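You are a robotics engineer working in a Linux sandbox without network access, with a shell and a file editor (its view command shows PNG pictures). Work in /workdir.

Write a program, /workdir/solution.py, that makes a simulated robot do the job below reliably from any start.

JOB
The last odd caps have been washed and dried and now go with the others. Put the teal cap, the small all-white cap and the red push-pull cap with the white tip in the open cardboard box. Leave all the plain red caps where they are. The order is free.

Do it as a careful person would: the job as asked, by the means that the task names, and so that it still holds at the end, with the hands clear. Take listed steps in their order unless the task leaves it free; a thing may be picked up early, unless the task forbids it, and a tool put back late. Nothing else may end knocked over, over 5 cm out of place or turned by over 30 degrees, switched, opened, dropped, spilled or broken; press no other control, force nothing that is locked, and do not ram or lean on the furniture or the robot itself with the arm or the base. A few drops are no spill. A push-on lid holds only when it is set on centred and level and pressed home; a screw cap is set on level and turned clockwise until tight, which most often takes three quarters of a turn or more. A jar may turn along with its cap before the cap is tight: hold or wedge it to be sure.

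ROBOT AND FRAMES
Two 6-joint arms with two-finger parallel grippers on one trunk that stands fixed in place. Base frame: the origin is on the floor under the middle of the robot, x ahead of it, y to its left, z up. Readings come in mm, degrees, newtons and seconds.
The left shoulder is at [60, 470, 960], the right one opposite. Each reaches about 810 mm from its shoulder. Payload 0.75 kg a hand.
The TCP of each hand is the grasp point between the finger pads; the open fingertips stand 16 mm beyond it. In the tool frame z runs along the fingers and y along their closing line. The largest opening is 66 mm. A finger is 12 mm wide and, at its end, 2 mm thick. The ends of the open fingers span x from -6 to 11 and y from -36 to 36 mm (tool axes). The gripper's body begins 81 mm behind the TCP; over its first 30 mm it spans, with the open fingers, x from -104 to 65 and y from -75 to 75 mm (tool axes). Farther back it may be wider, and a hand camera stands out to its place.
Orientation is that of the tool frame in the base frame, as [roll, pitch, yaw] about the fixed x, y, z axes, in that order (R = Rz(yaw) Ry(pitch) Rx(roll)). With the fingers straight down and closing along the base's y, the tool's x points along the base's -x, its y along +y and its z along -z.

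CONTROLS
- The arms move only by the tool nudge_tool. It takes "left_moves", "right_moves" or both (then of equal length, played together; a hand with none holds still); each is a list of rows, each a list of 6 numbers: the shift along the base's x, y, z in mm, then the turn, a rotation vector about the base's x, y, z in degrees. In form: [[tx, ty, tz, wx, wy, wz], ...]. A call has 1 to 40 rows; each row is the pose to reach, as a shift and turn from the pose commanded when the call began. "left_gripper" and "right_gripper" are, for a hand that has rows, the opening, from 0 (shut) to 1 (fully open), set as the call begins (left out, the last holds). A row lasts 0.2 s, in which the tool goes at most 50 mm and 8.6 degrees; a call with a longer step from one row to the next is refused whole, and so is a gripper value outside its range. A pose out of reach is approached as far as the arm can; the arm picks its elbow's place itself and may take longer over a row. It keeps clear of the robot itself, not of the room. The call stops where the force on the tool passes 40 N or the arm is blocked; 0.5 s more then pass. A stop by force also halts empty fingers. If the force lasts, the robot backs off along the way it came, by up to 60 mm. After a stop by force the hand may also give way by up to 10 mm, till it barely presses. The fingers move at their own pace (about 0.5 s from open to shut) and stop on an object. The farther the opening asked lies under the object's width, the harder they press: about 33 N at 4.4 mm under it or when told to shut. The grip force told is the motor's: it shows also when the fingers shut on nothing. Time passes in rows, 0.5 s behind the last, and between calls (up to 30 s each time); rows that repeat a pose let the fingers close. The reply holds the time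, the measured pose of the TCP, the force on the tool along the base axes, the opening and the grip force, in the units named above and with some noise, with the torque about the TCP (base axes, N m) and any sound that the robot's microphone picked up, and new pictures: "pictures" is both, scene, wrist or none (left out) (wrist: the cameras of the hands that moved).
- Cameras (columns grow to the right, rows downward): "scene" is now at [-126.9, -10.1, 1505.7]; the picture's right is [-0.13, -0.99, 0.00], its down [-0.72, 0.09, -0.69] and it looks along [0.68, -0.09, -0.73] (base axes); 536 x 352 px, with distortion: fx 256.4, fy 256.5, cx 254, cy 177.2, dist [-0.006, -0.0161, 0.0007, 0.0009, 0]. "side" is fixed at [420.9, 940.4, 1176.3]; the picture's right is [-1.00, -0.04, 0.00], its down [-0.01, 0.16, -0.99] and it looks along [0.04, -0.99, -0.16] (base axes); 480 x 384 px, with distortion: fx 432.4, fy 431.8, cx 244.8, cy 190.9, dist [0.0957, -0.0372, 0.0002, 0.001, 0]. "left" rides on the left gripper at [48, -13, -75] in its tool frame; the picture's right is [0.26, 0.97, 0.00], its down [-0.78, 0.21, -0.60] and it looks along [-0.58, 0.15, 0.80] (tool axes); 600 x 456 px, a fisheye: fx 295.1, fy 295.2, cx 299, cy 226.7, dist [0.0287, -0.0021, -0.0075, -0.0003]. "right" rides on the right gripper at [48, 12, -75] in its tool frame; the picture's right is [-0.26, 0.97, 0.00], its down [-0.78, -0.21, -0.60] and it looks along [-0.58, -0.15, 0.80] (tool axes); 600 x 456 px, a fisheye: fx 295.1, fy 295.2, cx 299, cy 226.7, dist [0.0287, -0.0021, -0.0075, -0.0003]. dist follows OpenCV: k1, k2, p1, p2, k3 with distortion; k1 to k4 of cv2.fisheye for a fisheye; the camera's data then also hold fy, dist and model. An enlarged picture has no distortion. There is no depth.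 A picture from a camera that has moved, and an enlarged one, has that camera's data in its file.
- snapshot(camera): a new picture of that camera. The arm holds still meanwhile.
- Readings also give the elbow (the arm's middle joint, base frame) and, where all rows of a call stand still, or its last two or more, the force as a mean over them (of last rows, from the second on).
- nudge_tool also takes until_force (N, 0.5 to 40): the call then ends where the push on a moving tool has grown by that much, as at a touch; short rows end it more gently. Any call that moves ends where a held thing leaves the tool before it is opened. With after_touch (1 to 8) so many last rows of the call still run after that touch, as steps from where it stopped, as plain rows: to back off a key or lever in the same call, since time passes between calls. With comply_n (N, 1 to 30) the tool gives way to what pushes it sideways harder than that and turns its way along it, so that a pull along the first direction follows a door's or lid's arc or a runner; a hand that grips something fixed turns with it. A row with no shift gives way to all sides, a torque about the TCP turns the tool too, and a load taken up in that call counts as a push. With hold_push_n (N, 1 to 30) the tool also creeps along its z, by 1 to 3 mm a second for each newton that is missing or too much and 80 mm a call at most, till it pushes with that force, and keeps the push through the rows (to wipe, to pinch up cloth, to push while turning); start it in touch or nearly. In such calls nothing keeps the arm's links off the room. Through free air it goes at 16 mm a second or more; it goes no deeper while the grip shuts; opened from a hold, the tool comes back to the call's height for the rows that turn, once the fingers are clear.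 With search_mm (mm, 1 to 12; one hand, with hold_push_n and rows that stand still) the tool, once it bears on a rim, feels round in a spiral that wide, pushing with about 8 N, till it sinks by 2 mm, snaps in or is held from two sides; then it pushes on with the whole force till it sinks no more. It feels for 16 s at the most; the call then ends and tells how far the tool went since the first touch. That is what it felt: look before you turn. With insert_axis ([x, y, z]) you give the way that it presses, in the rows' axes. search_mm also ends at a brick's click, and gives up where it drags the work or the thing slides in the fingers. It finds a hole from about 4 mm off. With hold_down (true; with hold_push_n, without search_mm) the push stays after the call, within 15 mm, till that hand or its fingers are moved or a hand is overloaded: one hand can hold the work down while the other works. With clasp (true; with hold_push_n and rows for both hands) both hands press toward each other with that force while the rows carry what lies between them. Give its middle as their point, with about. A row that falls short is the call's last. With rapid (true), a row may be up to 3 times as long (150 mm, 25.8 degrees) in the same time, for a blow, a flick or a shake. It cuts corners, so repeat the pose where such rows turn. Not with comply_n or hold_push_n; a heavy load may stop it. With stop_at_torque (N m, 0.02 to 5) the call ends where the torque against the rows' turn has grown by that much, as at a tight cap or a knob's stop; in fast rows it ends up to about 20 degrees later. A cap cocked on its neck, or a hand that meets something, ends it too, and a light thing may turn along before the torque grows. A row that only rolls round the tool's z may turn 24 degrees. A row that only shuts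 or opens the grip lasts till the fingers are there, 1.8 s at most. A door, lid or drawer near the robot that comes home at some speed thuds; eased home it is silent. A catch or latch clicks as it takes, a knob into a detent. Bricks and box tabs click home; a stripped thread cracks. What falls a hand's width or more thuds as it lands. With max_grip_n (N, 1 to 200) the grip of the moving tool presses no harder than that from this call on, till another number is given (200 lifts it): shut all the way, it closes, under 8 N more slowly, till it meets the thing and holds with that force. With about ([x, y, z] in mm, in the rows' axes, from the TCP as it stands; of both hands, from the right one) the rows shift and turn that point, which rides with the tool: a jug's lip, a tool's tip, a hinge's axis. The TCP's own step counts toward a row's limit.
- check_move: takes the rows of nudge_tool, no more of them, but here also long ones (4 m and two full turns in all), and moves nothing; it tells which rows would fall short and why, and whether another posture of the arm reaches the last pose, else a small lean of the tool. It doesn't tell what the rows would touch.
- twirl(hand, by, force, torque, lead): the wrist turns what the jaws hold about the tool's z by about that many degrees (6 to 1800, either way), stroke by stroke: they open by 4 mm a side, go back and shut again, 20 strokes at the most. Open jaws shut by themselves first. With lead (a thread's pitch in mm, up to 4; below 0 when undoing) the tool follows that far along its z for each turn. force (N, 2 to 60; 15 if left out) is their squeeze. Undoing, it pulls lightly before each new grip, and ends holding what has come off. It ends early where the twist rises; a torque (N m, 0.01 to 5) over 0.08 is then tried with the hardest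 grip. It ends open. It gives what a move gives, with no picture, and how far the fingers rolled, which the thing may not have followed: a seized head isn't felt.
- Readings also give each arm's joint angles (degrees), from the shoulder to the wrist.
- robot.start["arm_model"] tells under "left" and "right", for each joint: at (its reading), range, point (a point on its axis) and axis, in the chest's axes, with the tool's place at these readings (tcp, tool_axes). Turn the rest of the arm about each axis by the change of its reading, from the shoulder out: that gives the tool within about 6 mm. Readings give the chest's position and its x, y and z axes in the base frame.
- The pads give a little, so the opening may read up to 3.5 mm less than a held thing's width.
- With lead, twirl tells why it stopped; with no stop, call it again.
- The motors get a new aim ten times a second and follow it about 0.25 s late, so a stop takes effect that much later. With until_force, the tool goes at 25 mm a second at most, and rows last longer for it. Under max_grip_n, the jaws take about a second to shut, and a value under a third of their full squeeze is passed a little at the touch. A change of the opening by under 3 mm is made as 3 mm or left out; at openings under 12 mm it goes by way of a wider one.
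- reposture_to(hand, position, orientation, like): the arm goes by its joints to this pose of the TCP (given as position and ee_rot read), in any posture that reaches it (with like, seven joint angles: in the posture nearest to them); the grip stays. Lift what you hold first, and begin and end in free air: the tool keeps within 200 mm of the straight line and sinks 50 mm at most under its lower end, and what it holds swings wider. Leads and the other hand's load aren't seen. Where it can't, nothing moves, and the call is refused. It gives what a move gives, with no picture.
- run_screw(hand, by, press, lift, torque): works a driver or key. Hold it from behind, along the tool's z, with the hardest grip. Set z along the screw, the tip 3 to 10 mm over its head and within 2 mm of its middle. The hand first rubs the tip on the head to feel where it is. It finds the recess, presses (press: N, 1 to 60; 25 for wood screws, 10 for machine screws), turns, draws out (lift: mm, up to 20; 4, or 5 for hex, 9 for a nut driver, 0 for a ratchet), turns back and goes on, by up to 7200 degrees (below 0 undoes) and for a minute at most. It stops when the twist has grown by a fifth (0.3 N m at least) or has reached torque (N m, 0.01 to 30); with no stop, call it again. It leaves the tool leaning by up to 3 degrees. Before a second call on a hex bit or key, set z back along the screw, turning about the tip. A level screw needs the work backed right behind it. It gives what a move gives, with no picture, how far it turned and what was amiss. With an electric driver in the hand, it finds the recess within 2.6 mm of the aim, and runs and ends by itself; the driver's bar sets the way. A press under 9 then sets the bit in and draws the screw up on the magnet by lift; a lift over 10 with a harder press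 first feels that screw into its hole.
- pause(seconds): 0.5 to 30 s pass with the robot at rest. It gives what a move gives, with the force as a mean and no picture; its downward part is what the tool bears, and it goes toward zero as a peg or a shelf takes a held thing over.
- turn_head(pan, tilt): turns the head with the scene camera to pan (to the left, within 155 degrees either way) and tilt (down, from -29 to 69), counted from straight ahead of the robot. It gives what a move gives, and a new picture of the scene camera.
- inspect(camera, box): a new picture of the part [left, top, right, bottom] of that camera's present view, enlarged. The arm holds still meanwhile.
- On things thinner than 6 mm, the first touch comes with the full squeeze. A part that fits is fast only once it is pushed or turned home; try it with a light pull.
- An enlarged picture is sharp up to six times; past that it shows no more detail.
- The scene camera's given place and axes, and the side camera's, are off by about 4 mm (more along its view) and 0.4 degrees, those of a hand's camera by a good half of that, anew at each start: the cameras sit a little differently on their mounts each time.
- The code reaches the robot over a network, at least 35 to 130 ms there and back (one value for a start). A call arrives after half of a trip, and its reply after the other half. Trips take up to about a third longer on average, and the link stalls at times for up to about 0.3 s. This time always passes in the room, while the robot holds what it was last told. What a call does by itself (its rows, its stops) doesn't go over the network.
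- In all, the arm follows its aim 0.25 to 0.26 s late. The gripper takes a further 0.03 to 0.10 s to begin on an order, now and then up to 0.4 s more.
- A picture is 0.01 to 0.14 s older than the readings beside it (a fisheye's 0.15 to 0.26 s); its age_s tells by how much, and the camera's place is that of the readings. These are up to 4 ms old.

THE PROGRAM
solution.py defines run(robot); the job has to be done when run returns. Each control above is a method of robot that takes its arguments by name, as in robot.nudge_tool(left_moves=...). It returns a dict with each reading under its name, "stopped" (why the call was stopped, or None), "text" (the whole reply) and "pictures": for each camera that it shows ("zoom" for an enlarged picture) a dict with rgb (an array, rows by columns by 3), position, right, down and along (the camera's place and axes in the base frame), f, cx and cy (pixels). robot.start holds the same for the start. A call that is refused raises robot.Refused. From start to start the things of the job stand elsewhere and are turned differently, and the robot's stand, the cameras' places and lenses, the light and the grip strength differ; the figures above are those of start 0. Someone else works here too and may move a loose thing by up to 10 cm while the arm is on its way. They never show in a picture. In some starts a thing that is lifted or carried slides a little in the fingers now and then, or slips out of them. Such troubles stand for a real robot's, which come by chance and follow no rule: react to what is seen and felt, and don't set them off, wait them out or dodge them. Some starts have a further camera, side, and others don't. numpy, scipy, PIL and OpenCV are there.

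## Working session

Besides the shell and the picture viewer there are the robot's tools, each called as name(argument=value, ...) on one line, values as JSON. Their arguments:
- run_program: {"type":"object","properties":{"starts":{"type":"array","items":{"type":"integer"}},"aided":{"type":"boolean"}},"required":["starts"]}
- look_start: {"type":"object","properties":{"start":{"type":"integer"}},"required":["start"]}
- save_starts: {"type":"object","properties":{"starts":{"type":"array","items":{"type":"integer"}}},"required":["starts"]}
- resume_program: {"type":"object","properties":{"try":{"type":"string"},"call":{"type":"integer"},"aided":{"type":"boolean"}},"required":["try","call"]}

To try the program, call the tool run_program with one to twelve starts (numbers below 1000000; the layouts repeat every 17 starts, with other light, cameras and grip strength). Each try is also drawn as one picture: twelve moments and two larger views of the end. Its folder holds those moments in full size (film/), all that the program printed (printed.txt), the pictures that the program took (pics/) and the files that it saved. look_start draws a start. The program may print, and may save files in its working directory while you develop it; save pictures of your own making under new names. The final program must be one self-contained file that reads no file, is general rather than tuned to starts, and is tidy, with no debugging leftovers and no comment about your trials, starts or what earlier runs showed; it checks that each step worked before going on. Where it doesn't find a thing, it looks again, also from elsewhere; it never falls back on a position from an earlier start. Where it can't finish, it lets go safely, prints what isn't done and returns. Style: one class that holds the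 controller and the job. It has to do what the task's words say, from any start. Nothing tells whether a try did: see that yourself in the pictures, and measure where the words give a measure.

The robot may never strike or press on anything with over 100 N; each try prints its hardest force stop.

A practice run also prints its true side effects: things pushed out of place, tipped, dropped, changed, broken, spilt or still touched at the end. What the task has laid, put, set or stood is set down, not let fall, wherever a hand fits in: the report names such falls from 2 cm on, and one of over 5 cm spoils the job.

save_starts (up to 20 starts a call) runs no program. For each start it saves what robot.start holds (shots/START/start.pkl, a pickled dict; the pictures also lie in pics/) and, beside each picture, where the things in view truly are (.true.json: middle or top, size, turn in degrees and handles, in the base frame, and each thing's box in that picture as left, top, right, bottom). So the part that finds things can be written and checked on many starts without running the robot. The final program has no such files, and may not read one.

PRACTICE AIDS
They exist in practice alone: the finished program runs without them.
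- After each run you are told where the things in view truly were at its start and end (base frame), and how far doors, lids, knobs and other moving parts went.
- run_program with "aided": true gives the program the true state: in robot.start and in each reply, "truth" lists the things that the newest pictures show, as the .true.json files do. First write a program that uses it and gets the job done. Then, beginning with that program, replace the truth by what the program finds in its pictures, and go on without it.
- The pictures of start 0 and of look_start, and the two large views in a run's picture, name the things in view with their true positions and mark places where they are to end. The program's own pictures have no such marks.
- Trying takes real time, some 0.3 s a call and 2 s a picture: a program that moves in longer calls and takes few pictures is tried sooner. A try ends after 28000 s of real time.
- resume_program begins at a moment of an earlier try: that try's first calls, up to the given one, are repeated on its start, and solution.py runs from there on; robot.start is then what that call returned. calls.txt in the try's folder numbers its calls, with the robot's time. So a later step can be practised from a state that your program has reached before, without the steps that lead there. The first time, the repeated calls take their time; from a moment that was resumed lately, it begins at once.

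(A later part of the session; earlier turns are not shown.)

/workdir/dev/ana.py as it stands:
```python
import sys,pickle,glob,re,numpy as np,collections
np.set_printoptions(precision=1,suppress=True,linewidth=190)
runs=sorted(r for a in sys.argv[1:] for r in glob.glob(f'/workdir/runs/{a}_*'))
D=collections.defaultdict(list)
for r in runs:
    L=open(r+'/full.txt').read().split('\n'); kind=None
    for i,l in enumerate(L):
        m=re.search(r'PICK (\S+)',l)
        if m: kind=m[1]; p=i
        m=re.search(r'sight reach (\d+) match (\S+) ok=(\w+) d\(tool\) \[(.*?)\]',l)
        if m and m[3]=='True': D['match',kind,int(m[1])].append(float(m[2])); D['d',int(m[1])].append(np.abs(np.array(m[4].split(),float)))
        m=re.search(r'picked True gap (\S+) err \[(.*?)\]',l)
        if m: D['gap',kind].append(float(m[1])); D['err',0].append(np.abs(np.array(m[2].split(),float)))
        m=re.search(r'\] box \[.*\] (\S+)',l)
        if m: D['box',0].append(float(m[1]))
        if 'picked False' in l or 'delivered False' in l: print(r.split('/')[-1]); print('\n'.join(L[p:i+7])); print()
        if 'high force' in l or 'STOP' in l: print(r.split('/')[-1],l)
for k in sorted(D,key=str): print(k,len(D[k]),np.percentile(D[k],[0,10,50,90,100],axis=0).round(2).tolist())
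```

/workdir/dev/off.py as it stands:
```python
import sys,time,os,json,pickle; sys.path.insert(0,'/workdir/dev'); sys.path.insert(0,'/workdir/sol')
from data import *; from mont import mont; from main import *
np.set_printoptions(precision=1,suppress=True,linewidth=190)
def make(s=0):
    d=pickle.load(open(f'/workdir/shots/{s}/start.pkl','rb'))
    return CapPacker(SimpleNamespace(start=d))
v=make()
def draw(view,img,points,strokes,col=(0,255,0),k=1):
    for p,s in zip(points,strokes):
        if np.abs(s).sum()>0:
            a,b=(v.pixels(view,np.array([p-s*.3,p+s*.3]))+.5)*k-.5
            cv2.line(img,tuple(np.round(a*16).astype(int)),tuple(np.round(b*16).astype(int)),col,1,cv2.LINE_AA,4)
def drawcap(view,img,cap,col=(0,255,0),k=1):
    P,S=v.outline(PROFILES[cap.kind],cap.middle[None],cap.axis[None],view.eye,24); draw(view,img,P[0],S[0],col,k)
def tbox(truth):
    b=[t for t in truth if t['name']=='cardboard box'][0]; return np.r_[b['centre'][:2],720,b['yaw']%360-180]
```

run_program(starts=[3,8,10,12,13,100,101,102], aided=true)

```text
start 3: the program ran to its end; ended at 297 s after 166 calls; force stops 0; side effects: teal cap on the floor; picture: runs/016_start3/film.png
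truly, at the start (base frame, mm): brown bottle cap middle [430.0, 90.0, 728.0], turned -180.0 degrees; cardboard box middle [601.0, 5.0, 867.0], turned 180.0 degrees; washed bottle cap middle [384.0, -29.0, 730.0], turned -96.0 degrees; push-pull cap middle [400.0, -106.0, 739.0], turned -130.0 degrees
truly, at the end (base frame, mm): brown bottle cap middle [692.0, 59.0, 732.0], turned -64.0 degrees; cardboard box middle [601.0, 5.0, 867.0], turned -180.0 degrees; washed bottle cap middle [-143.0, -272.0, 13.0], turned 96.0 degrees; push-pull cap middle [651.0, 106.0, 738.0], turned 122.0 degrees
truly, parts that move: marked box flap turns from 75 (shut) to 170 (open) degrees: -0 at the start, -0 to -0 on the way, -0 at the end; front box flap turns from 75 (shut) to 170 (open) degrees: -0 at the start, -0 to -0 on the way, -0 at the end; outer box flap turns from 250 (shut) to 0 (open) degrees: -0 at the start, -0 to -0 on the way, -0 at the end; back box flap turns from 75 (shut) to 170 (open) degrees: -0 at the start, -0 to -0 on the way, -0 at the end; green bucket handle turns from 0 (shut) to 256 (open) degrees: -0 at the start, -0 to -0 on the way, -0 at the end
[45]   failed on purpose: slip at 66 all-white cap
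[45]   delivered False [-196.4   80.7  116.3] (-1, 31) None
[91]   failed on purpose: slip at 53 teal cap
[91]   delivered False [-235.8  -28.4  108.6] (-53, 30) None
[184]   failed on purpose: slip at 31 push-pull cap
[184]   delivered False [-217.1 -100.8   85.2] (-60, 40) None
Not done: the teal cap is not in the box.

start 8: the program ran to its end; ended at 331 s after 183 calls; force stops 0; side effects: none; picture: runs/016_start8/film.png
truly, at the start (base frame, mm): brown bottle cap middle [430.0, 90.0, 728.0], turned 180.0 degrees; cardboard box middle [601.0, 5.0, 867.0], turned 180.0 degrees; washed bottle cap middle [382.0, -94.0, 730.0], turned 99.0 degrees; push-pull cap middle [457.0, -124.0, 739.0], turned -5.0 degrees; back box flap middle [614.0, -105.0, 962.0], turned to -0.0 degrees (shut 75.0, open 170.0)
truly, at the end (base frame, mm): brown bottle cap middle [628.0, 42.0, 732.0], turned -97.0 degrees; cardboard box middle [601.0, 5.0, 867.0], turned 180.0 degrees; washed bottle cap middle [543.0, 115.0, 734.0], turned -103.0 degrees; push-pull cap middle [615.0, 114.0, 738.0], turned 132.0 degrees
truly, parts that move: back box flap turns from 75 (shut) to 170 (open) degrees: -0 at the start, -0 to -0 on the way, -0 at the end; marked box flap turns from 75 (shut) to 170 (open) degrees: -0 at the start, -0 to -0 on the way, -0 at the end; front box flap turns from 75 (shut) to 170 (open) degrees: -0 at the start, -0 to -0 on the way, -0 at the end; outer box flap turns from 250 (shut) to 0 (open) degrees: -0 at the start, -0 to -0 on the way, -0 at the end; green bucket handle turns from 0 (shut) to 256 (open) degrees: -0 at the start, -0 to -0 on the way, -0 at the end; white bucket handle turns from 0 (shut) to 256 (open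) degrees: -0 at the start, -0 to -0 on the way, -0 at the end
[50]   failed on purpose: slip at 15 all-white cap
[50]   delivered False [-182.7   82.8   54.8] (-1, 30) None
[136]   picked False gap 45.6 err [-18.6  15.8  26.4] F [-6.7 12.8  7.4]
[177]   failed on purpose: slip at 81 teal cap
[177]   delivered False [-208.2  -18.3  123. ] (-53, 30) None
[270]   failed on purpose: slip at 74 push-pull cap
[270]   delivered False [-168.1 -132.8  107.4] (-14, 45) None

start 10: the program ran to its end; ended at 331 s after 188 calls; force stops 1, the hardest at 40 N; side effects: none; picture: runs/016_start10/film.png
truly, at the start (base frame, mm): brown bottle cap middle [380.0, 90.0, 728.0], turned -180.0 degrees; cardboard box middle [551.0, 5.0, 867.0], turned 180.0 degrees; washed bottle cap middle [347.0, -80.0, 730.0], turned 132.0 degrees; push-pull cap middle [396.0, -125.0, 739.0], turned 90.0 degrees; back box flap middle [564.0, -105.0, 962.0], turned to -0.0 degrees (shut 75.0, open 170.0)
truly, at the end (base frame, mm): brown bottle cap middle [619.0, 47.0, 732.0], turned -31.0 degrees; cardboard box middle [551.0, 5.0, 867.0], turned -180.0 degrees; washed bottle cap middle [510.0, 122.0, 737.0], turned -3.0 degrees; push-pull cap middle [630.0, 19.0, 738.0], turned -111.0 degrees
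truly, parts that move: back box flap turns from 75 (shut) to 170 (open) degrees: -0 at the start, -0 to -0 on the way, -0 at the end; marked box flap turns from 75 (shut) to 170 (open) degrees: -0 at the start, -0 to -0 on the way, -0 at the end; outer box flap turns from 250 (shut) to 0 (open) degrees: -0 at the start, -0 to -0 on the way, -0 at the end; front box flap turns from 75 (shut) to 170 (open) degrees: -0 at the start, -0 to -0 on the way, -0 at the end; green bucket handle turns from 0 (shut) to 256 (open) degrees: -0 at the start, -0 to -0 on the way, -0 at the end
[52]   failed on purpose: slip at 63 all-white cap
[52]   delivered False [-175.9   94.2  107.3] (13, 30) None
[79]   picked False gap 43.9 err [-8.9 12.  32.2] F [-8.4  9.3  6.4]
[120]   failed on purpose: slip at 22 teal cap
[120]   delivered False [-197.8  -65.8   70.2] (-60, 30) None
[213]   failed on purpose: slip at 85 push-pull cap
[213]   delivered False [-165.9 -120.4  130.6] (-22, 39) None
[247]   STOP 9 stopped in row 1 (left hand): the force on the tool passed its limit at 40 N (the readings are from after the stop); the commanded pose is now the measured one [371.4  39.8 742.9] 26.5 None

start 12: the program ran to its end; ended at 319 s after 186 calls; force stops 0; side effects: none; picture: runs/016_start12/film.png
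truly, at the start (base frame, mm): brown bottle cap middle [430.0, 90.0, 728.0], turned 180.0 degrees; cardboard box middle [601.0, 5.0, 867.0], turned 180.0 degrees; washed bottle cap middle [418.0, -52.0, 730.0], turned -178.0 degrees; push-pull cap middle [393.0, -134.0, 739.0], turned -86.0 degrees; marked box flap middle [524.0, 19.0, 955.0], turned to -0.0 degrees (shut 75.0, open 170.0); back box flap middle [614.0, -105.0, 962.0], turned to -0.0 degrees (shut 75.0, open 170.0)
truly, at the end (base frame, mm): brown bottle cap middle [643.0, 62.0, 732.0], turned -31.0 degrees; cardboard box middle [601.0, 5.0, 867.0], turned 180.0 degrees; washed bottle cap middle [605.0, 16.0, 734.0], turned 26.0 degrees; push-pull cap middle [568.0, 39.0, 738.0], turned -43.0 degrees
truly, parts that move: marked box flap turns from 75 (shut) to 170 (open) degrees: -0 at the start, -0 to -0 on the way, -0 at the end; back box flap turns from 75 (shut) to 170 (open) degrees: -0 at the start, -0 to -0 on the way, -0 at the end; front box flap turns from 75 (shut) to 170 (open) degrees: -0 at the start, -0 to -0 on the way, -0 at the end; outer box flap turns from 250 (shut) to 0 (open) degrees: -0 at the start, -0 to -0 on the way, -0 at the end; green bucket handle turns from 0 (shut) to 256 (open) degrees: -0 at the start, -0 to -0 on the way, -0 at the end; white bucket handle turns from 0 (shut) to 256 (open) degrees: -0 at the start, -0 to -0 on the way, -0 at the end
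[51]   failed on purpose: slip at 49 all-white cap
[51]   delivered False [-193.    72.9   93. ] (0, 30) None
[130]   picked False gap 45.0 err [-11.1  17.1  27.1] F [-9.2 15.8  4.6]
[168]   failed on purpose: slip at 50 push-pull cap
[168]   delivered False [-223.6 -131.4   92.4] (-23, 25) None
[259]   failed on purpose: slip at 40 teal cap
[259]   delivered False [-164.3 -101.    78.4] (0, 45) None

start 13: the program ran to its end; ended at 314 s after 172 calls; force stops 0; side effects: none; picture: runs/016_start13/film.png
truly, at the start (base frame, mm): brown bottle cap middle [430.0, 140.0, 728.0], turned -180.0 degrees; cardboard box middle [601.0, 55.0, 867.0], turned 180.0 degrees; washed bottle cap middle [444.0, 1.0, 730.0], turned 107.0 degrees; push-pull cap middle [392.0, -49.0, 739.0], turned -168.0 degrees; front box flap middle [616.0, 190.0, 962.0], turned to -0.0 degrees (shut 75.0, open 170.0)
truly, at the end (base frame, mm): brown bottle cap middle [647.0, 114.0, 732.0], turned 138.0 degrees; cardboard box middle [601.0, 55.0, 867.0], turned -180.0 degrees; washed bottle cap middle [525.0, 164.0, 734.0], turned 67.0 degrees; push-pull cap middle [676.0, 103.0, 738.0], turned -121.0 degrees
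truly, parts that move: front box flap turns from 75 (shut) to 170 (open) degrees: -0 at the start, -0 to -0 on the way, -0 at the end; marked box flap turns from 75 (shut) to 170 (open) degrees: -0 at the start, -0 to -0 on the way, -0 at the end; back box flap turns from 75 (shut) to 170 (open) degrees: -0 at the start, -0 to -0 on the way, -0 at the end; outer box flap turns from 250 (shut) to 0 (open) degrees: -0 at the start, -0 to -0 on the way, -0 at the end; green bucket handle turns from 0 (shut) to 256 (open) degrees: -0 at the start, -0 to -0 on the way, -0 at the end
[55]   failed on purpose: slip at 75 all-white cap
[55]   delivered False [-190.8   65.   122. ] (21, 30) None
[152]   failed on purpose: slip at 51 push-pull cap
[152]   delivered False [-219.9 -105.7  106.1] (-60, 30) None
[249]   failed on purpose: slip at 72 teal cap
[249]   delivered False [-186.4  -63.4  119.8] (-15, 40) None

start 100: the program ran to its end; ended at 329 s after 179 calls; force stops 0; side effects: none; picture: runs/016_start100/film.png
truly, at the start (base frame, mm): brown bottle cap middle [380.0, 90.0, 728.0], turned -180.0 degrees; cardboard box middle [551.0, 5.0, 867.0], turned 180.0 degrees; washed bottle cap middle [346.0, -82.0, 730.0], turned 117.0 degrees; push-pull cap middle [355.0, -131.0, 739.0], turned 63.0 degrees
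truly, at the end (base frame, mm): brown bottle cap middle [607.0, 49.0, 732.0], turned 150.0 degrees; cardboard box middle [551.0, 5.0, 867.0], turned -180.0 degrees; washed bottle cap middle [630.0, 70.0, 734.0], turned 173.0 degrees; push-pull cap middle [525.0, 59.0, 738.0], turned 137.0 degrees
truly, parts that move: outer box flap turns from 250 (shut) to 0 (open) degrees: -0 at the start, -0 to -0 on the way, -0 at the end; back box flap turns from 75 (shut) to 170 (open) degrees: -0 at the start, -0 to -0 on the way, -0 at the end; marked box flap turns from 75 (shut) to 170 (open) degrees: -0 at the start, -0 to -0 on the way, -0 at the end; front box flap turns from 75 (shut) to 170 (open) degrees: -0 at the start, -0 to -0 on the way, -0 at the end; green bucket handle turns from 0 (shut) to 256 (open) degrees: -0 at the start, -0 to -0 on the way, -0 at the end; white bucket handle turns from 0 (shut) to 256 (open) degrees: -0 at the start, -0 to -0 on the way, -0 at the end
[49]   failed on purpose: slip at 56 all-white cap
[49]   delivered False [-196.9   78.1  103. ] (14, 30) None
[132]   picked False gap 45.8 err [-10.2  18.4  27.3] F [-7.1 16.7  4. ]
[171]   failed on purpose: slip at 75 push-pull cap
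[171]   delivered False [-211.1 -142.7  122. ] (-7, 25) None
[264]   failed on purpose: slip at 49 teal cap
[264]   delivered False [-183.8  -99.9   97.3] (-37, 46) None

start 101: the program ran to its end; ended at 291 s after 168 calls; force stops 0; side effects: teal cap on the floor; picture: runs/016_start101/film.png
truly, at the start (base frame, mm): brown bottle cap middle [430.0, 40.0, 728.0], turned 180.0 degrees; cardboard box middle [601.0, -45.0, 867.0], turned 180.0 degrees; washed bottle cap middle [386.0, -92.0, 730.0], turned 15.0 degrees; push-pull cap middle [446.0, -117.0, 739.0], turned -158.0 degrees; marked box flap middle [524.0, -31.0, 955.0], turned to -0.0 degrees (shut 75.0, open 170.0); back box flap middle [614.0, -155.0, 962.0], turned to -0.0 degrees (shut 75.0, open 170.0)
truly, at the end (base frame, mm): brown bottle cap middle [621.0, -4.0, 732.0], turned -68.0 degrees; cardboard box middle [601.0, -45.0, 867.0], turned 180.0 degrees; washed bottle cap middle [99.0, -939.0, 10.0], turned -178.0 degrees; push-pull cap middle [634.0, 63.0, 738.0], turned -69.0 degrees
truly, parts that move: marked box flap turns from 75 (shut) to 170 (open) degrees: -0 at the start, -0 to -0 on the way, -0 at the end; back box flap turns from 75 (shut) to 170 (open) degrees: -0 at the start, -0 to -0 on the way, -0 at the end; front box flap turns from 75 (shut) to 170 (open) degrees: -0 at the start, -0 to -0 on the way, -0 at the end; outer box flap turns from 250 (shut) to 0 (open) degrees: -0 at the start, -0 to -0 on the way, -0 at the end; green bucket handle turns from 0 (shut) to 256 (open) degrees: -0 at the start, -0 to -0 on the way, -0 at the end
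[49]   failed on purpose: slip at 70 all-white cap
[49]   delivered False [-178.    95.   119.8] (-23, 30) None
[138]   failed on purpose: slip at 22 teal cap
[138]   delivered False [-224.4  -55.8   73.2] (-6, 25) thud
[182]   failed on purpose: slip at 78 push-pull cap
[182]   delivered False [-170.7  -78.5  126. ] (-23, 40) None
Not done: the teal cap is not in the box.

start 102: the program ran to its end; ended at 299 s after 172 calls; force stops 0; side effects: none; picture: runs/016_start102/film.png
truly, at the start (base frame, mm): brown bottle cap middle [430.0, 90.0, 728.0], turned -180.0 degrees; cardboard box middle [601.0, 5.0, 867.0], turned 180.0 degrees; washed bottle cap middle [392.0, -48.0, 730.0], turned -135.0 degrees; push-pull cap middle [447.0, -105.0, 739.0], turned -162.0 degrees
truly, at the end (base frame, mm): brown bottle cap middle [630.0, 45.0, 732.0], turned -100.0 degrees; cardboard box middle [601.0, 5.0, 867.0], turned -180.0 degrees; washed bottle cap middle [576.0, 87.0, 734.0], turned -146.0 degrees; push-pull cap middle [676.0, 9.0, 738.0], turned -86.0 degrees
truly, parts that move: marked box flap turns from 75 (shut) to 170 (open) degrees: -0 at the start, -0 to -0 on the way, -0 at the end; front box flap turns from 75 (shut) to 170 (open) degrees: -0 at the start, -0 to -0 on the way, -0 at the end; back box flap turns from 75 (shut) to 170 (open) degrees: -0 at the start, -0 to -0 on the way, -0 at the end; outer box flap turns from 250 (shut) to 0 (open) degrees: -0 at the start, -0 to -0 on the way, -0 at the end; green bucket handle turns from 0 (shut) to 256 (open) degrees: -0 at the start, -0 to -0 on the way, -0 at the end
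[48]   failed on purpose: slip at 74 all-white cap
[48]   delivered False [-187.9   76.4  125.2] (-1, 30) None
[138]   failed on purpose: slip at 71 teal cap
[138]   delivered False [-217.2  -44.2  125.9] (-53, 30) None
[234]   failed on purpose: slip at 75 push-pull cap
[234]   delivered False [-175.4  -99.6  121.8] (-45, 45) None
```

```bash
cd /workdir/dev; awk '/^\[2[1-6][0-9]\]/{p=1} p' ../runs/016_start10/full.txt | head -24 | cut -c1-200; python show.py 016_start10 225 250 push; python ana.py 016 | tail -22; grep -h "picked True" ../runs/01[0-6]_*/full.txt | sed 's/.*F \[//; s/\]//' | awk '{print $3}' | sort -n | awk '{a[NR]=$1} END{print NR,a[1],a[2],a[3],a[5],a[10],a[int(NR/2)],a[NR-2],a[NR]}'
```

```text
[213]   failed on purpose: slip at 85 push-pull cap
[213]   delivered False [-165.9 -120.4  130.6] (-22, 39) None
[224] box [546.8   5.6 718.9  -0.2] 0.177
    scene push-pull cap [359.6  34.1 738.6] match 0.74 z1.0 ok=True
    scene plain red cap [ 426.8 -272.1  728.3] match 0.89 z1.0 ok=True
    scene teal cap [416.6 -42.2 728.6] match 0.88 z1.0 ok=True
[224] PICK push-pull cap [359.8  34.1 738.3] left (-60, 20) 18.8
[236] box [546.7   5.8 718.9  -0. ] 0.139
    sight reach 36 match 0.71 ok=True d(tool) [ 2.2  8.2 -1.3] axis [ 3.  2. 57.] mount [-1.  -3.4  0.2]
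    sight reach 10 match 0.74 ok=True d(tool) [-1.   4.5  0.1] axis [ 3.  3. 57.] mount [-1.4 -3.7  0.9]
    sight reach 4 match 0.79 ok=True d(tool) [-0.9  1.   0.4] axis [ 3.  2. 57.] mount [-1.4 -3.4  0.8]
[247]   STOP 9 stopped in row 1 (left hand): the force on the tool passed its limit at 40 N (the readings are from after the stop); the commanded pose is now the measured one [371.4  39.8 742.9] 26.5 
[247]   picked True gap 26.5 err [ 0.9 -1.8  0.7] F [ 5.5 -6.5  0.5]
[255] box [546.9   5.7 718.9  -0.1] 0.167
[257] box [546.8   5.6 718.9  -0.2] 0.164
[259]   delivered True [-10.2  76.  320.6] (-54, 37) thud
[259] look inside left
[268]   high force 35 None [ 557.2   14.1 1092. ] 65.5 None
    left push-pull cap [78.8 14.4 14.4] match 0.67 z-0.0 ok=True
    left all-white cap [68.4 42.6 11.3] match 0.89 z1.0 ok=True
    packed {'all-white cap', 'push-pull cap'}
[277] box [546.9   5.5 718.9  -0.3] 0.177
    scene plain red cap [ 426.9 -272.2  728.2] match 0.89 z1.0 ok=True
    scene teal cap [416.5 -42.1 728.5] match 0.88 z1.0 ok=True
(520, 1300, 3)
[281] PICK push-pull cap [ 440.9 -118.1  744.1] right (-15, 40) 15.8
[291] box [602.2   7.8 724.7   0.2] 0.157
    sight reach 36 match 0.83 ok=True d(tool) [ 9.4 -8.1  5.1] axis [ 1. -2. 57.] mount [-0.6 -0.4 -0.7]

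016_start8 [324]   high force 36 None [ 579.2  -33.3 1080.9] 65.7 None
('box', 0) 154 [0.12, 0.13, 0.16, 0.17, 0.18]
('d', 10) 46 [[0.1, 0.1, 0.0], [0.35, 0.35, 0.3], [1.35, 1.15, 0.65], [3.15, 2.55, 1.35], [7.3, 4.5, 2.5]]
('d', 36) 50 [[0.3, 0.2, 0.1], [1.27, 1.5, 1.3], [4.1, 9.3, 3.9], [11.03, 14.32, 10.33], [16.2, 20.6, 12.5]]
('d', 4) 46 [[0.0, 0.1, 0.0], [0.15, 0.25, 0.1], [0.65, 0.85, 0.45], [1.3, 1.45, 1.35], [2.0, 2.1, 3.7]]
('err', 0) 46 [[0.1, 0.0, 0.0], [0.4, 0.2, 0.1], [0.9, 0.6, 0.5], [1.85, 1.5, 0.9], [2.7, 2.1, 1.6]]
('gap', 'all-white') 16 [22.3, 22.4, 22.6, 22.8, 22.9]
('gap', 'push-pull') 16 [26.5, 26.5, 26.6, 26.8, 26.8]
('gap', 'teal') 14 [23.4, 23.4, 23.9, 24.24, 24.5]
('match', 'all-white', 10) 16 [0.48, 0.54, 0.63, 0.69, 0.7]
('match', 'all-white', 36) 17 [0.56, 0.62, 0.65, 0.69, 0.73]
('match', 'all-white', 4) 16 [0.52, 0.55, 0.63, 0.68, 0.71]
('match', 'push-pull', 10) 16 [0.74, 0.76, 0.81, 0.87, 0.9]
('match', 'push-pull', 36) 16 [0.69, 0.71, 0.79, 0.85, 0.87]
('match', 'push-pull', 4) 16 [0.76, 0.76, 0.82, 0.86, 0.87]
('match', 'teal', 10) 14 [0.78, 0.8, 0.84, 0.88, 0.88]
('match', 'teal', 36) 17 [0.75, 0.82, 0.86, 0.89, 0.89]
('match', 'teal', 4) 14 [0.74, 0.79, 0.83, 0.86, 0.86]
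194 -3.1 -2.8 -2.5 0.5 4.1 5.9 8.5 9.5
```

View /workdir/dev/show.png

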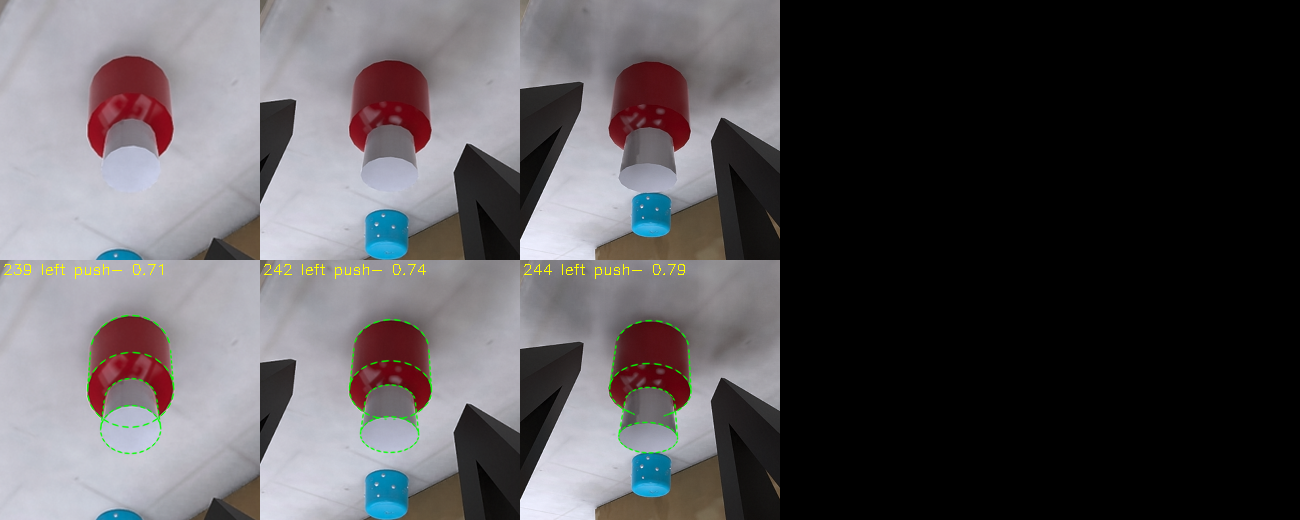

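```bash
cd /workdir; awk 'length>120{print FILENAME": "FNR": "length}' sol/main.py; python -m pyflakes sol/main.py 2>&1 | head; grep -n -i "start\b.*[0-9]\|trial\|debug\|truth\|open(" sol/main.py | head -20; sed -n 1,300p sol/main.py
```

```text
python3.13: No module named pyflakes
387:    def climb(self, score, start, spread, rounds=8, count=160):
388:        """The best-scoring parameters near the start and their score, by rounds of ever closer random trials."""
391:            trials = np.vstack([best, self.random.multivariate_normal(best, spread, count)])
392:            scores = score(trials)
393:            elite = trials[np.argsort(-scores)[:count // 10]]
402:            for start, end in zip(line, line[1:]):
403:                count = int(np.linalg.norm(end - start) / step) + 1
404:                points.append(np.linspace(start, end, 2 * count + 1)[1::2])
405:                strokes.append(np.tile((end - start) / count, (count, 1)))
776:        start, end = self.posture(hand), self.joints(hand, point, axes)[0]
777:        count = int(np.abs(end - start).max() / 2) + 3
779:        paths = [np.linspace(start, end, count) + lift * arch for lift in (0, 3, 6, 10, 15, 20, 28)]
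788:            start = self.pose(hand)[0]
792:            line = np.linspace(start, point, int(distance / 15) + 2)[1:]
"""Put the teal cap, the all-white cap and the push-pull cap into the open cardboard box.

The box and the caps are found by fitting their edges to enlarged pictures. A cap is approached along the
fingers while the hand camera measures it against the fingertips. The arms cannot reach down into the tall box,
so the hand lets go as low as it fits, over bare floor, and then looks in. Units are mm and degrees.
"""
from types import SimpleNamespace

import cv2
import numpy as np
from scipy.spatial.transform import Rotation

UP = np.array([0.0, 0.0, 1.0])
HANDS = {"left": 1, "right": -1}

# A cap is a solid of revolution: rows of (height, radius) from its open end.
WHITE, TEAL, PUSH_PULL, PLAIN = "all-white cap", "teal cap", "push-pull cap", "plain red cap"
WANTED = (PUSH_PULL, TEAL, WHITE)
PROFILES = {
    PUSH_PULL: np.array([[0, 13.8], [20.5, 13.8], [25.2, 8.3], [38.8, 9.0]]),
    PLAIN: np.array([[0, 12.6], [18.3, 11.6], [19.4, 10.6]]),
    TEAL: np.array([[0, 12.6], [18.3, 11.6], [19.4, 10.6]]),
    WHITE: np.array([[0, 12.0], [16.0, 11.7]]),
}
LENGTH = {kind: profile[-1, 0] for kind, profile in PROFILES.items()}
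RADIUS = {kind: profile[0, 1] for kind, profile in PROFILES.items()}
RESTING_AXES = np.array([UP] + [[np.cos(a), np.sin(a), 0] for a in np.radians(np.arange(0, 360, 20))])

# The box in its own frame, which stands on the table. Corners: near left, near right, far right, far left.
BOX_FOOT = np.array([[-97, 134, 0], [-112, -159, 0], [94, -160, 0], [107, 130, 0]], float)
BOX_RIM = np.array([[-80, 140, 288], [-90, -126, 290], [112, -139, 287], [125, 137, 287]], float)
BOX_OUTLINE = np.array([*BOX_FOOT[:2], *BOX_RIM[1:], [33, 166, 288], BOX_RIM[0], BOX_FOOT[0]])
FLOOR_EDGE = np.array([[-70, 130, 4], [103, 126, 4], [94, -100, 4]], float)
FLOOR_SPOTS = np.mgrid[-90:95:3, -150:125:3, 4:5].reshape(3, -1).T
BOX_HEIGHT, FLAP_WIDTH = 295.0, 28.0

# The hand in the tool frame. A finger's y counts from its pad; balls are (x, y, z, radius).
FULL_OPENING, RELEASE_OPENING = 66.0, 46.0
FINGERTIP, TIP_HALF_WIDTH = np.array([3.0, 0.0, 16.0]), 5.0
FINGER_EDGE = np.array([[12.1, 9.7, -4], [7.9, 1.4, 16], [7.9, 0, 16], [-1.8, 0, 16], [-4.4, 0, -4]])
FINGER_BALLS = np.array([
    [2, 1, 12, 4], [4, 1, 12, 4], [-2, 2, 0, 5], [8, 2, 0, 5], [-6, 6, -15, 7], [12, 6, -15, 7],
    [-10, 11, -32, 10], [16, 11, -32, 10], [-12, 15, -50, 12], [21, 15, -50, 12], [2, 16, -66, 14]], float)
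BODY_BALLS = np.array(
    [[x, y, -85, 17] for x in (-18, 18) for y in (-32, 0, 32)]
    + [[x, y, -85, 15] for x in (-10, 10) for y in (-63, 63)]
    + [[52, y, -77, 14] for y in (-12, 12)]
    + [[x, y, z, 21] for x, z in ((-68, -119), (-91, -107)) for y in (-8, 8)]
    + [[0, 0, -120, 32], [-5, 0, -160, 38], [0, 0, -200, 36]], float)

# The arm's joints: shoulder yaw, shoulder pitch, elbow, forearm roll, wrist pitch, wrist roll.
JOINT_LOW = np.array([-120, -70, 22, -130, 12, -168])
JOINT_HIGH = np.array([120, 78, 160, 130, 122, 168])
JOINT_LAG = np.array([0.1, 0.95, 0.3, 0.0, 0.1, 0.0])
FOREARM_TO_TOOL = np.array([[0.0, 0.0, 1.0], [0.0, 1.0, 0.0], [-1.0, 0.0, 0.0]])
FOREARM_RADIUS = 45.0
TRUNK_CORNER = np.array([180.0, 835.0])
HOME = np.array([240.0, 0.0, 210.0])
TILT_ERROR = 0.08

# Seeing: the faintest edge that counts, how dim white may look against a picture's bright parts (a hand shades
# what its camera sees), and the least matches (0 to 1) that are believed.
FAINT_EDGE = 0.01
DIMMEST_WHITE = {"scene": 0.6, "left": 0.35, "right": 0.35}
BOX_MATCH, CANDIDATE_MATCH, EXPECTED_MATCH, CAP_MATCH, SURE_MATCH = 0.11, 0.4, 0.43, 0.48, 0.63

# Moving: steps per row, and the stops of an approach as (way left to the grasp, radius searched for the cap).
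BRISK, GENTLE = 30.0, 12.0
APPROACH = ((80, 36), (35, 10), (10, 4))
TIP_HEIGHT, TIP_OVERSHOOT, BACK_OFF = 5.0, 6.0, 25.0
MOST_ATTEMPTS, MOST_MISSES = 16, 4


class CapPacker:
    """Sees the box and the caps, moves the arms, and carries the job through."""

    def __init__(self, robot):
        self.robot = robot
        self.state = robot.start
        self.random = np.random.default_rng(0)
        self.casts = {camera: self.colour_cast(picture) for camera, picture in robot.start["pictures"].items()}
        self.head = self.view_of("scene", robot.start["pictures"]["scene"])
        self.box = None  # x, y, height of the table, yaw
        self.misses = []  # grasps that failed
        self.lifted, self.released, self.packed = set(), set(), set()  # taken up, let go over the box, seen in it
        self.floor_seen, self.floor_red = np.zeros((2, len(FLOOR_SPOTS)), bool)
        self.landed = np.zeros((0, 3))  # where the packed caps lie, in the box's frame
        self.arms = {}
        for hand in HANDS:
            model = robot.start["arm_model"][hand]
            shoulder, elbow, wrist = (np.array(model["point"][i]) for i in (1, 3, 5))
            self.arms[hand] = SimpleNamespace(
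                shoulder=shoulder + robot.start["chest position"], upper=np.linalg.norm(elbow - shoulder),
                fore=np.linalg.norm(wrist - elbow), tool=np.linalg.norm(model["tcp"] - wrist), shut=False)
            self.reset_aim(hand)

    # The job

    def run(self):
        """Do the job, leave the hands clear and tell how it stands."""
        try:
            if self.find_box():
                self.pack_caps()
            else:
                print("The cardboard box was not found.")
        except self.robot.Refused as refusal:
            print("The robot refused a call:", refusal)
        for hand in HANDS:
            self.park(hand)
        for kind in WANTED:
            if kind in self.packed:
                print(f"The {kind} is in the box.")
            elif kind in self.released:
                print(f"The {kind} was let go over the box, but was not seen inside it.")
            else:
                print(f"Not done: the {kind} is not in the box.")

    def pack_caps(self):
        """Map the floor of the box, then fetch one cap after the other, looking afresh before each attempt."""
        for hand in HANDS:
            if not self.floor_seen.any():
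                self.look_inside(hand)
                self.park(hand)
        for _ in range(MOST_ATTEMPTS):
            grasp = None if self.packed.issuperset(WANTED) else self.next_grasp()
            if grasp is None:
                return
            try:
                if self.pick(grasp) and self.deliver(grasp):
                    self.look_inside(grasp.hand)
                else:
                    self.misses.append(grasp)
            finally:
                self.let_go(grasp)
            self.park(grasp.hand)

    def next_grasp(self):
        """The best grasp of a cap that is still to be packed, or None if no look shows one."""
        for caps in self.searches():
            wanted = [cap for cap in caps if cap.kind in WANTED]
            releases = {hand: self.plan_release(hand) for hand in HANDS if wanted}
            grasps = [self.plan_grasp(hand, cap, caps) for hand in releases if releases[hand] for cap in wanted]
            if any(grasps):
                return max(filter(None, grasps), key=lambda grasp: grasp.merit + 0.2 * releases[grasp.hand].merit
                           - 200 * max(SURE_MATCH - grasp.cap.match, 0))
        return None

    def misses_at(self, kind, place):
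        """The grasps that failed on such a cap at this place."""
        return [miss for miss in self.misses if miss.cap.kind == kind and np.linalg.norm(miss.cap.middle - place) < 12]

    def searches(self):
        """Yield the caps in front of the box; then, while one is missing, those seen farther out and by the hands."""
        self.box_stayed()
        yield self.survey("scene", [-170, -40, 0])
        for hand in HANDS:
            if self.lifted - self.packed:
                self.look_inside(hand)
                self.park(hand)
        if (self.packed | self.released).issuperset(WANTED):
            return
        for side in HANDS.values():
            yield self.survey("scene", [-130, 280 * side, 0])
        for hand, side in HANDS.items():
            post = self.overhead(self.box_to_base([-200, 280 * side, 0]))
            there = self.swing(hand, post, self.tool_axes(-20 * side, 15))
            caps = self.survey(hand, [-80, 200 * side, 0]) if there else []
            self.park(hand)
            yield caps

    def pick(self, grasp):
        """Approach the cap, correcting the aim at each stop, and grip it. True if it is held."""
        hand, axes, cap = grasp.hand, grasp.axes, grasp.cap
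        self.released.discard(cap.kind)
        self.set_opening(hand, grasp.opening)
        hover = self.grasp_point(cap, axes) - APPROACH[0][0] * axes[:, 2]
        if not (self.swing(hand, self.overhead(hover), axes) and self.box_stayed() and self.slide(hand, hover, axes)):
            return False
        for (_, reach), (way_left, _) in zip(APPROACH, APPROACH[1:] + ((0, 0),)):
            cap = self.sight(hand, cap, reach)
            if cap is None:
                return False
            grasp.cap.axis, grasp.point = cap.axis, self.grasp_point(cap, axes)
            lies_askew = abs(axes[:, 1] @ cap.axis) > 0.5
            if lies_askew and not self.misses_at(cap.kind, grasp.cap.middle):
                return False
            if not self.slide(hand, grasp.point - way_left * axes[:, 2], axes, GENTLE, 2 + way_left / 10):
                return False
        self.set_opening(hand, 0)
        self.lifted.add(cap.kind)
        length, width = LENGTH[cap.kind], 2 * RADIUS[cap.kind]
        return min(length, width) - 5 < self.state[hand + "_finger_gap"] < max(length, width) + 3

    def deliver(self, grasp):
        """Carry the held cap to the mouth of the box and let it go there. False if it was lost or kept."""
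        hand = grasp.hand
        for _ in range(4):
            release = self.plan_release(hand)
            if not (release and self.holds(hand)):
                return False
            if (self.rise(hand) and self.holds(hand)
                    and self.swing(hand, self.overhead(release.point), release.axes) and self.box_stayed()
                    and self.slide(hand, release.point, release.axes, GENTLE, 6) and self.box_stayed()
                    and self.holds(hand)):
                self.set_opening(hand, RELEASE_OPENING)
                self.released.add(grasp.cap.kind)
                return True
        return False

    def let_go(self, grasp):
        """Empty the hand. A cap that it still holds is first set down where it came from."""
        hand, axes = grasp.hand, grasp.axes
        for _ in range(3):
            if self.holds(hand) and np.linalg.norm(self.pose(hand)[0] - grasp.point) > 10:
                foot = grasp.point - BACK_OFF * axes[:, 2]
                if self.rise(hand) and self.swing(hand, self.overhead(foot), axes) and self.slide(hand, foot, axes):
                    self.slide(hand, grasp.point, axes, GENTLE, 2)
        if self.arms[hand].shut:
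            self.set_opening(hand, grasp.opening)

    def holds(self, hand):
        """Whether the fingers are shut on something."""
        return self.arms[hand].shut and self.state[hand + "_finger_gap"] > 8

    # Looking for things

    def find_box(self):
        """Find the box and the table's height, turning the head while it is not seen."""
        for pan in (None, 0, 30, -30, 60, -60):
            if pan is not None:
                self.turn_head(pan, 45)
            self.box = self.guess_box(self.head)
            for hand in HANDS:
                self.park(hand)
            self.box, match = self.measure_box(self.box[None], 2)
            if match > BOX_MATCH:
                return True
        return False

    def box_stayed(self):
        """Check that the box still stands where it stood. If it was moved, take its new place."""
        shifts = np.mgrid[-110:111:10, -110:111:10, 0:1, -20:21:10].reshape(4, -1).T
        box, match = self.measure_box(self.box + shifts, 0)
        if match < BOX_MATCH or np.linalg.norm((box - self.box) * [1, 1, 0, 3]) < 12:
            return True
        self.box = box
        return False

    def measure_box(self, poses, rise):
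        """Fit the box's outline to an enlarged picture from the head."""
        view = self.enlarge("scene", self.box[:3] + BOX_HEIGHT / 2 * UP, 300)
        return self.fit_border(view, self.brownness(view), BOX_OUTLINE, poses, rise)

    def survey(self, camera, offset):
        """The caps on the table round a place that is given in the box's frame."""
        place = self.box_to_base(offset)
        view = self.enlarge(camera, place, 300)
        behind_box = np.zeros(view.rgb.shape[:2], np.float32)
        corners = self.pixels(view, self.box_to_base(np.vstack([BOX_FOOT, BOX_RIM])))
        cv2.fillConvexPoly(behind_box, cv2.convexHull(corners.astype(np.int32)), 1)
        spots = place + np.mgrid[-200:201:3, -300:301:3, 0:1].reshape(3, -1).T
        spots = spots[self.sample(behind_box, self.pixels(view, spots[:, None]))[:, 0] == 0]
        kinds = [kind for kind in PROFILES if kind not in self.packed]
        caps = self.find_caps(view, spots, kinds, lambda near: self.enlarge(camera, near, 150))
        self.lifted -= {cap.kind for cap in caps if cap.match > SURE_MATCH}
        return caps

    def find_caps(self, view, spots, kinds, close_up):
        """The best cap of each wanted kind, and any plain ones, on these spots. Earlier kinds mask later ones."""
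        caps = []
        for kind in kinds:
            found = []
            for near in self.cap_candidates(view, kind, spots):
                ray = self.unit(near - view.eye)
                masked = any(np.linalg.norm(np.cross(cap.middle - view.eye, ray)) < 19 for cap in caps)
                if masked or len(self.misses_at(kind, near)) >= MOST_MISSES:
                    continue
                cap = self.recognise(close_up(near), kind, near, RESTING_AXES, 8, 5)
                if cap.match > CAP_MATCH:
                    cap.middle += ray * (spots[0, 2] + self.rest_height(kind, cap.axis) - cap.middle[2]) / ray[2]
                    found.append(cap)
                    if kind in WANTED and cap.match > SURE_MATCH:
                        break
            caps += sorted(found, key=lambda cap: cap.match)[-1:] if kind in WANTED else found
        return caps

    def sight(self, hand, cap, reach):
        """Measure a cap from close by, relative to the fingers as the same picture shows them. None if it is gone."""
        point, axes = self.pose(hand)
        view = self.enlarge(hand, point + axes @ FINGERTIP, 52)
        edge = FINGER_EDGE + [0, self.state[hand + "_finger_gap"] / 2, 0]
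        points, strokes = self.strokes_along([edge @ axes.T, edge * [1, -1, 1] @ axes.T], 2)
        shift = np.zeros(3)
        for blur in (5, 2):
            shift, _ = self.climb(lambda shifts: self.edge_match(view, blur, point + points + shifts[:, None], strokes),
                                  shift, np.full(3, 0.4 * blur))
        view.eye -= shift
        first_look = reach == APPROACH[0][1]
        cap = self.recognise(view, cap.kind, cap.middle, RESTING_AXES if first_look else [cap.axis], reach, reach / 2)
        return cap if cap.match > (CAP_MATCH if first_look else EXPECTED_MATCH) else None
```

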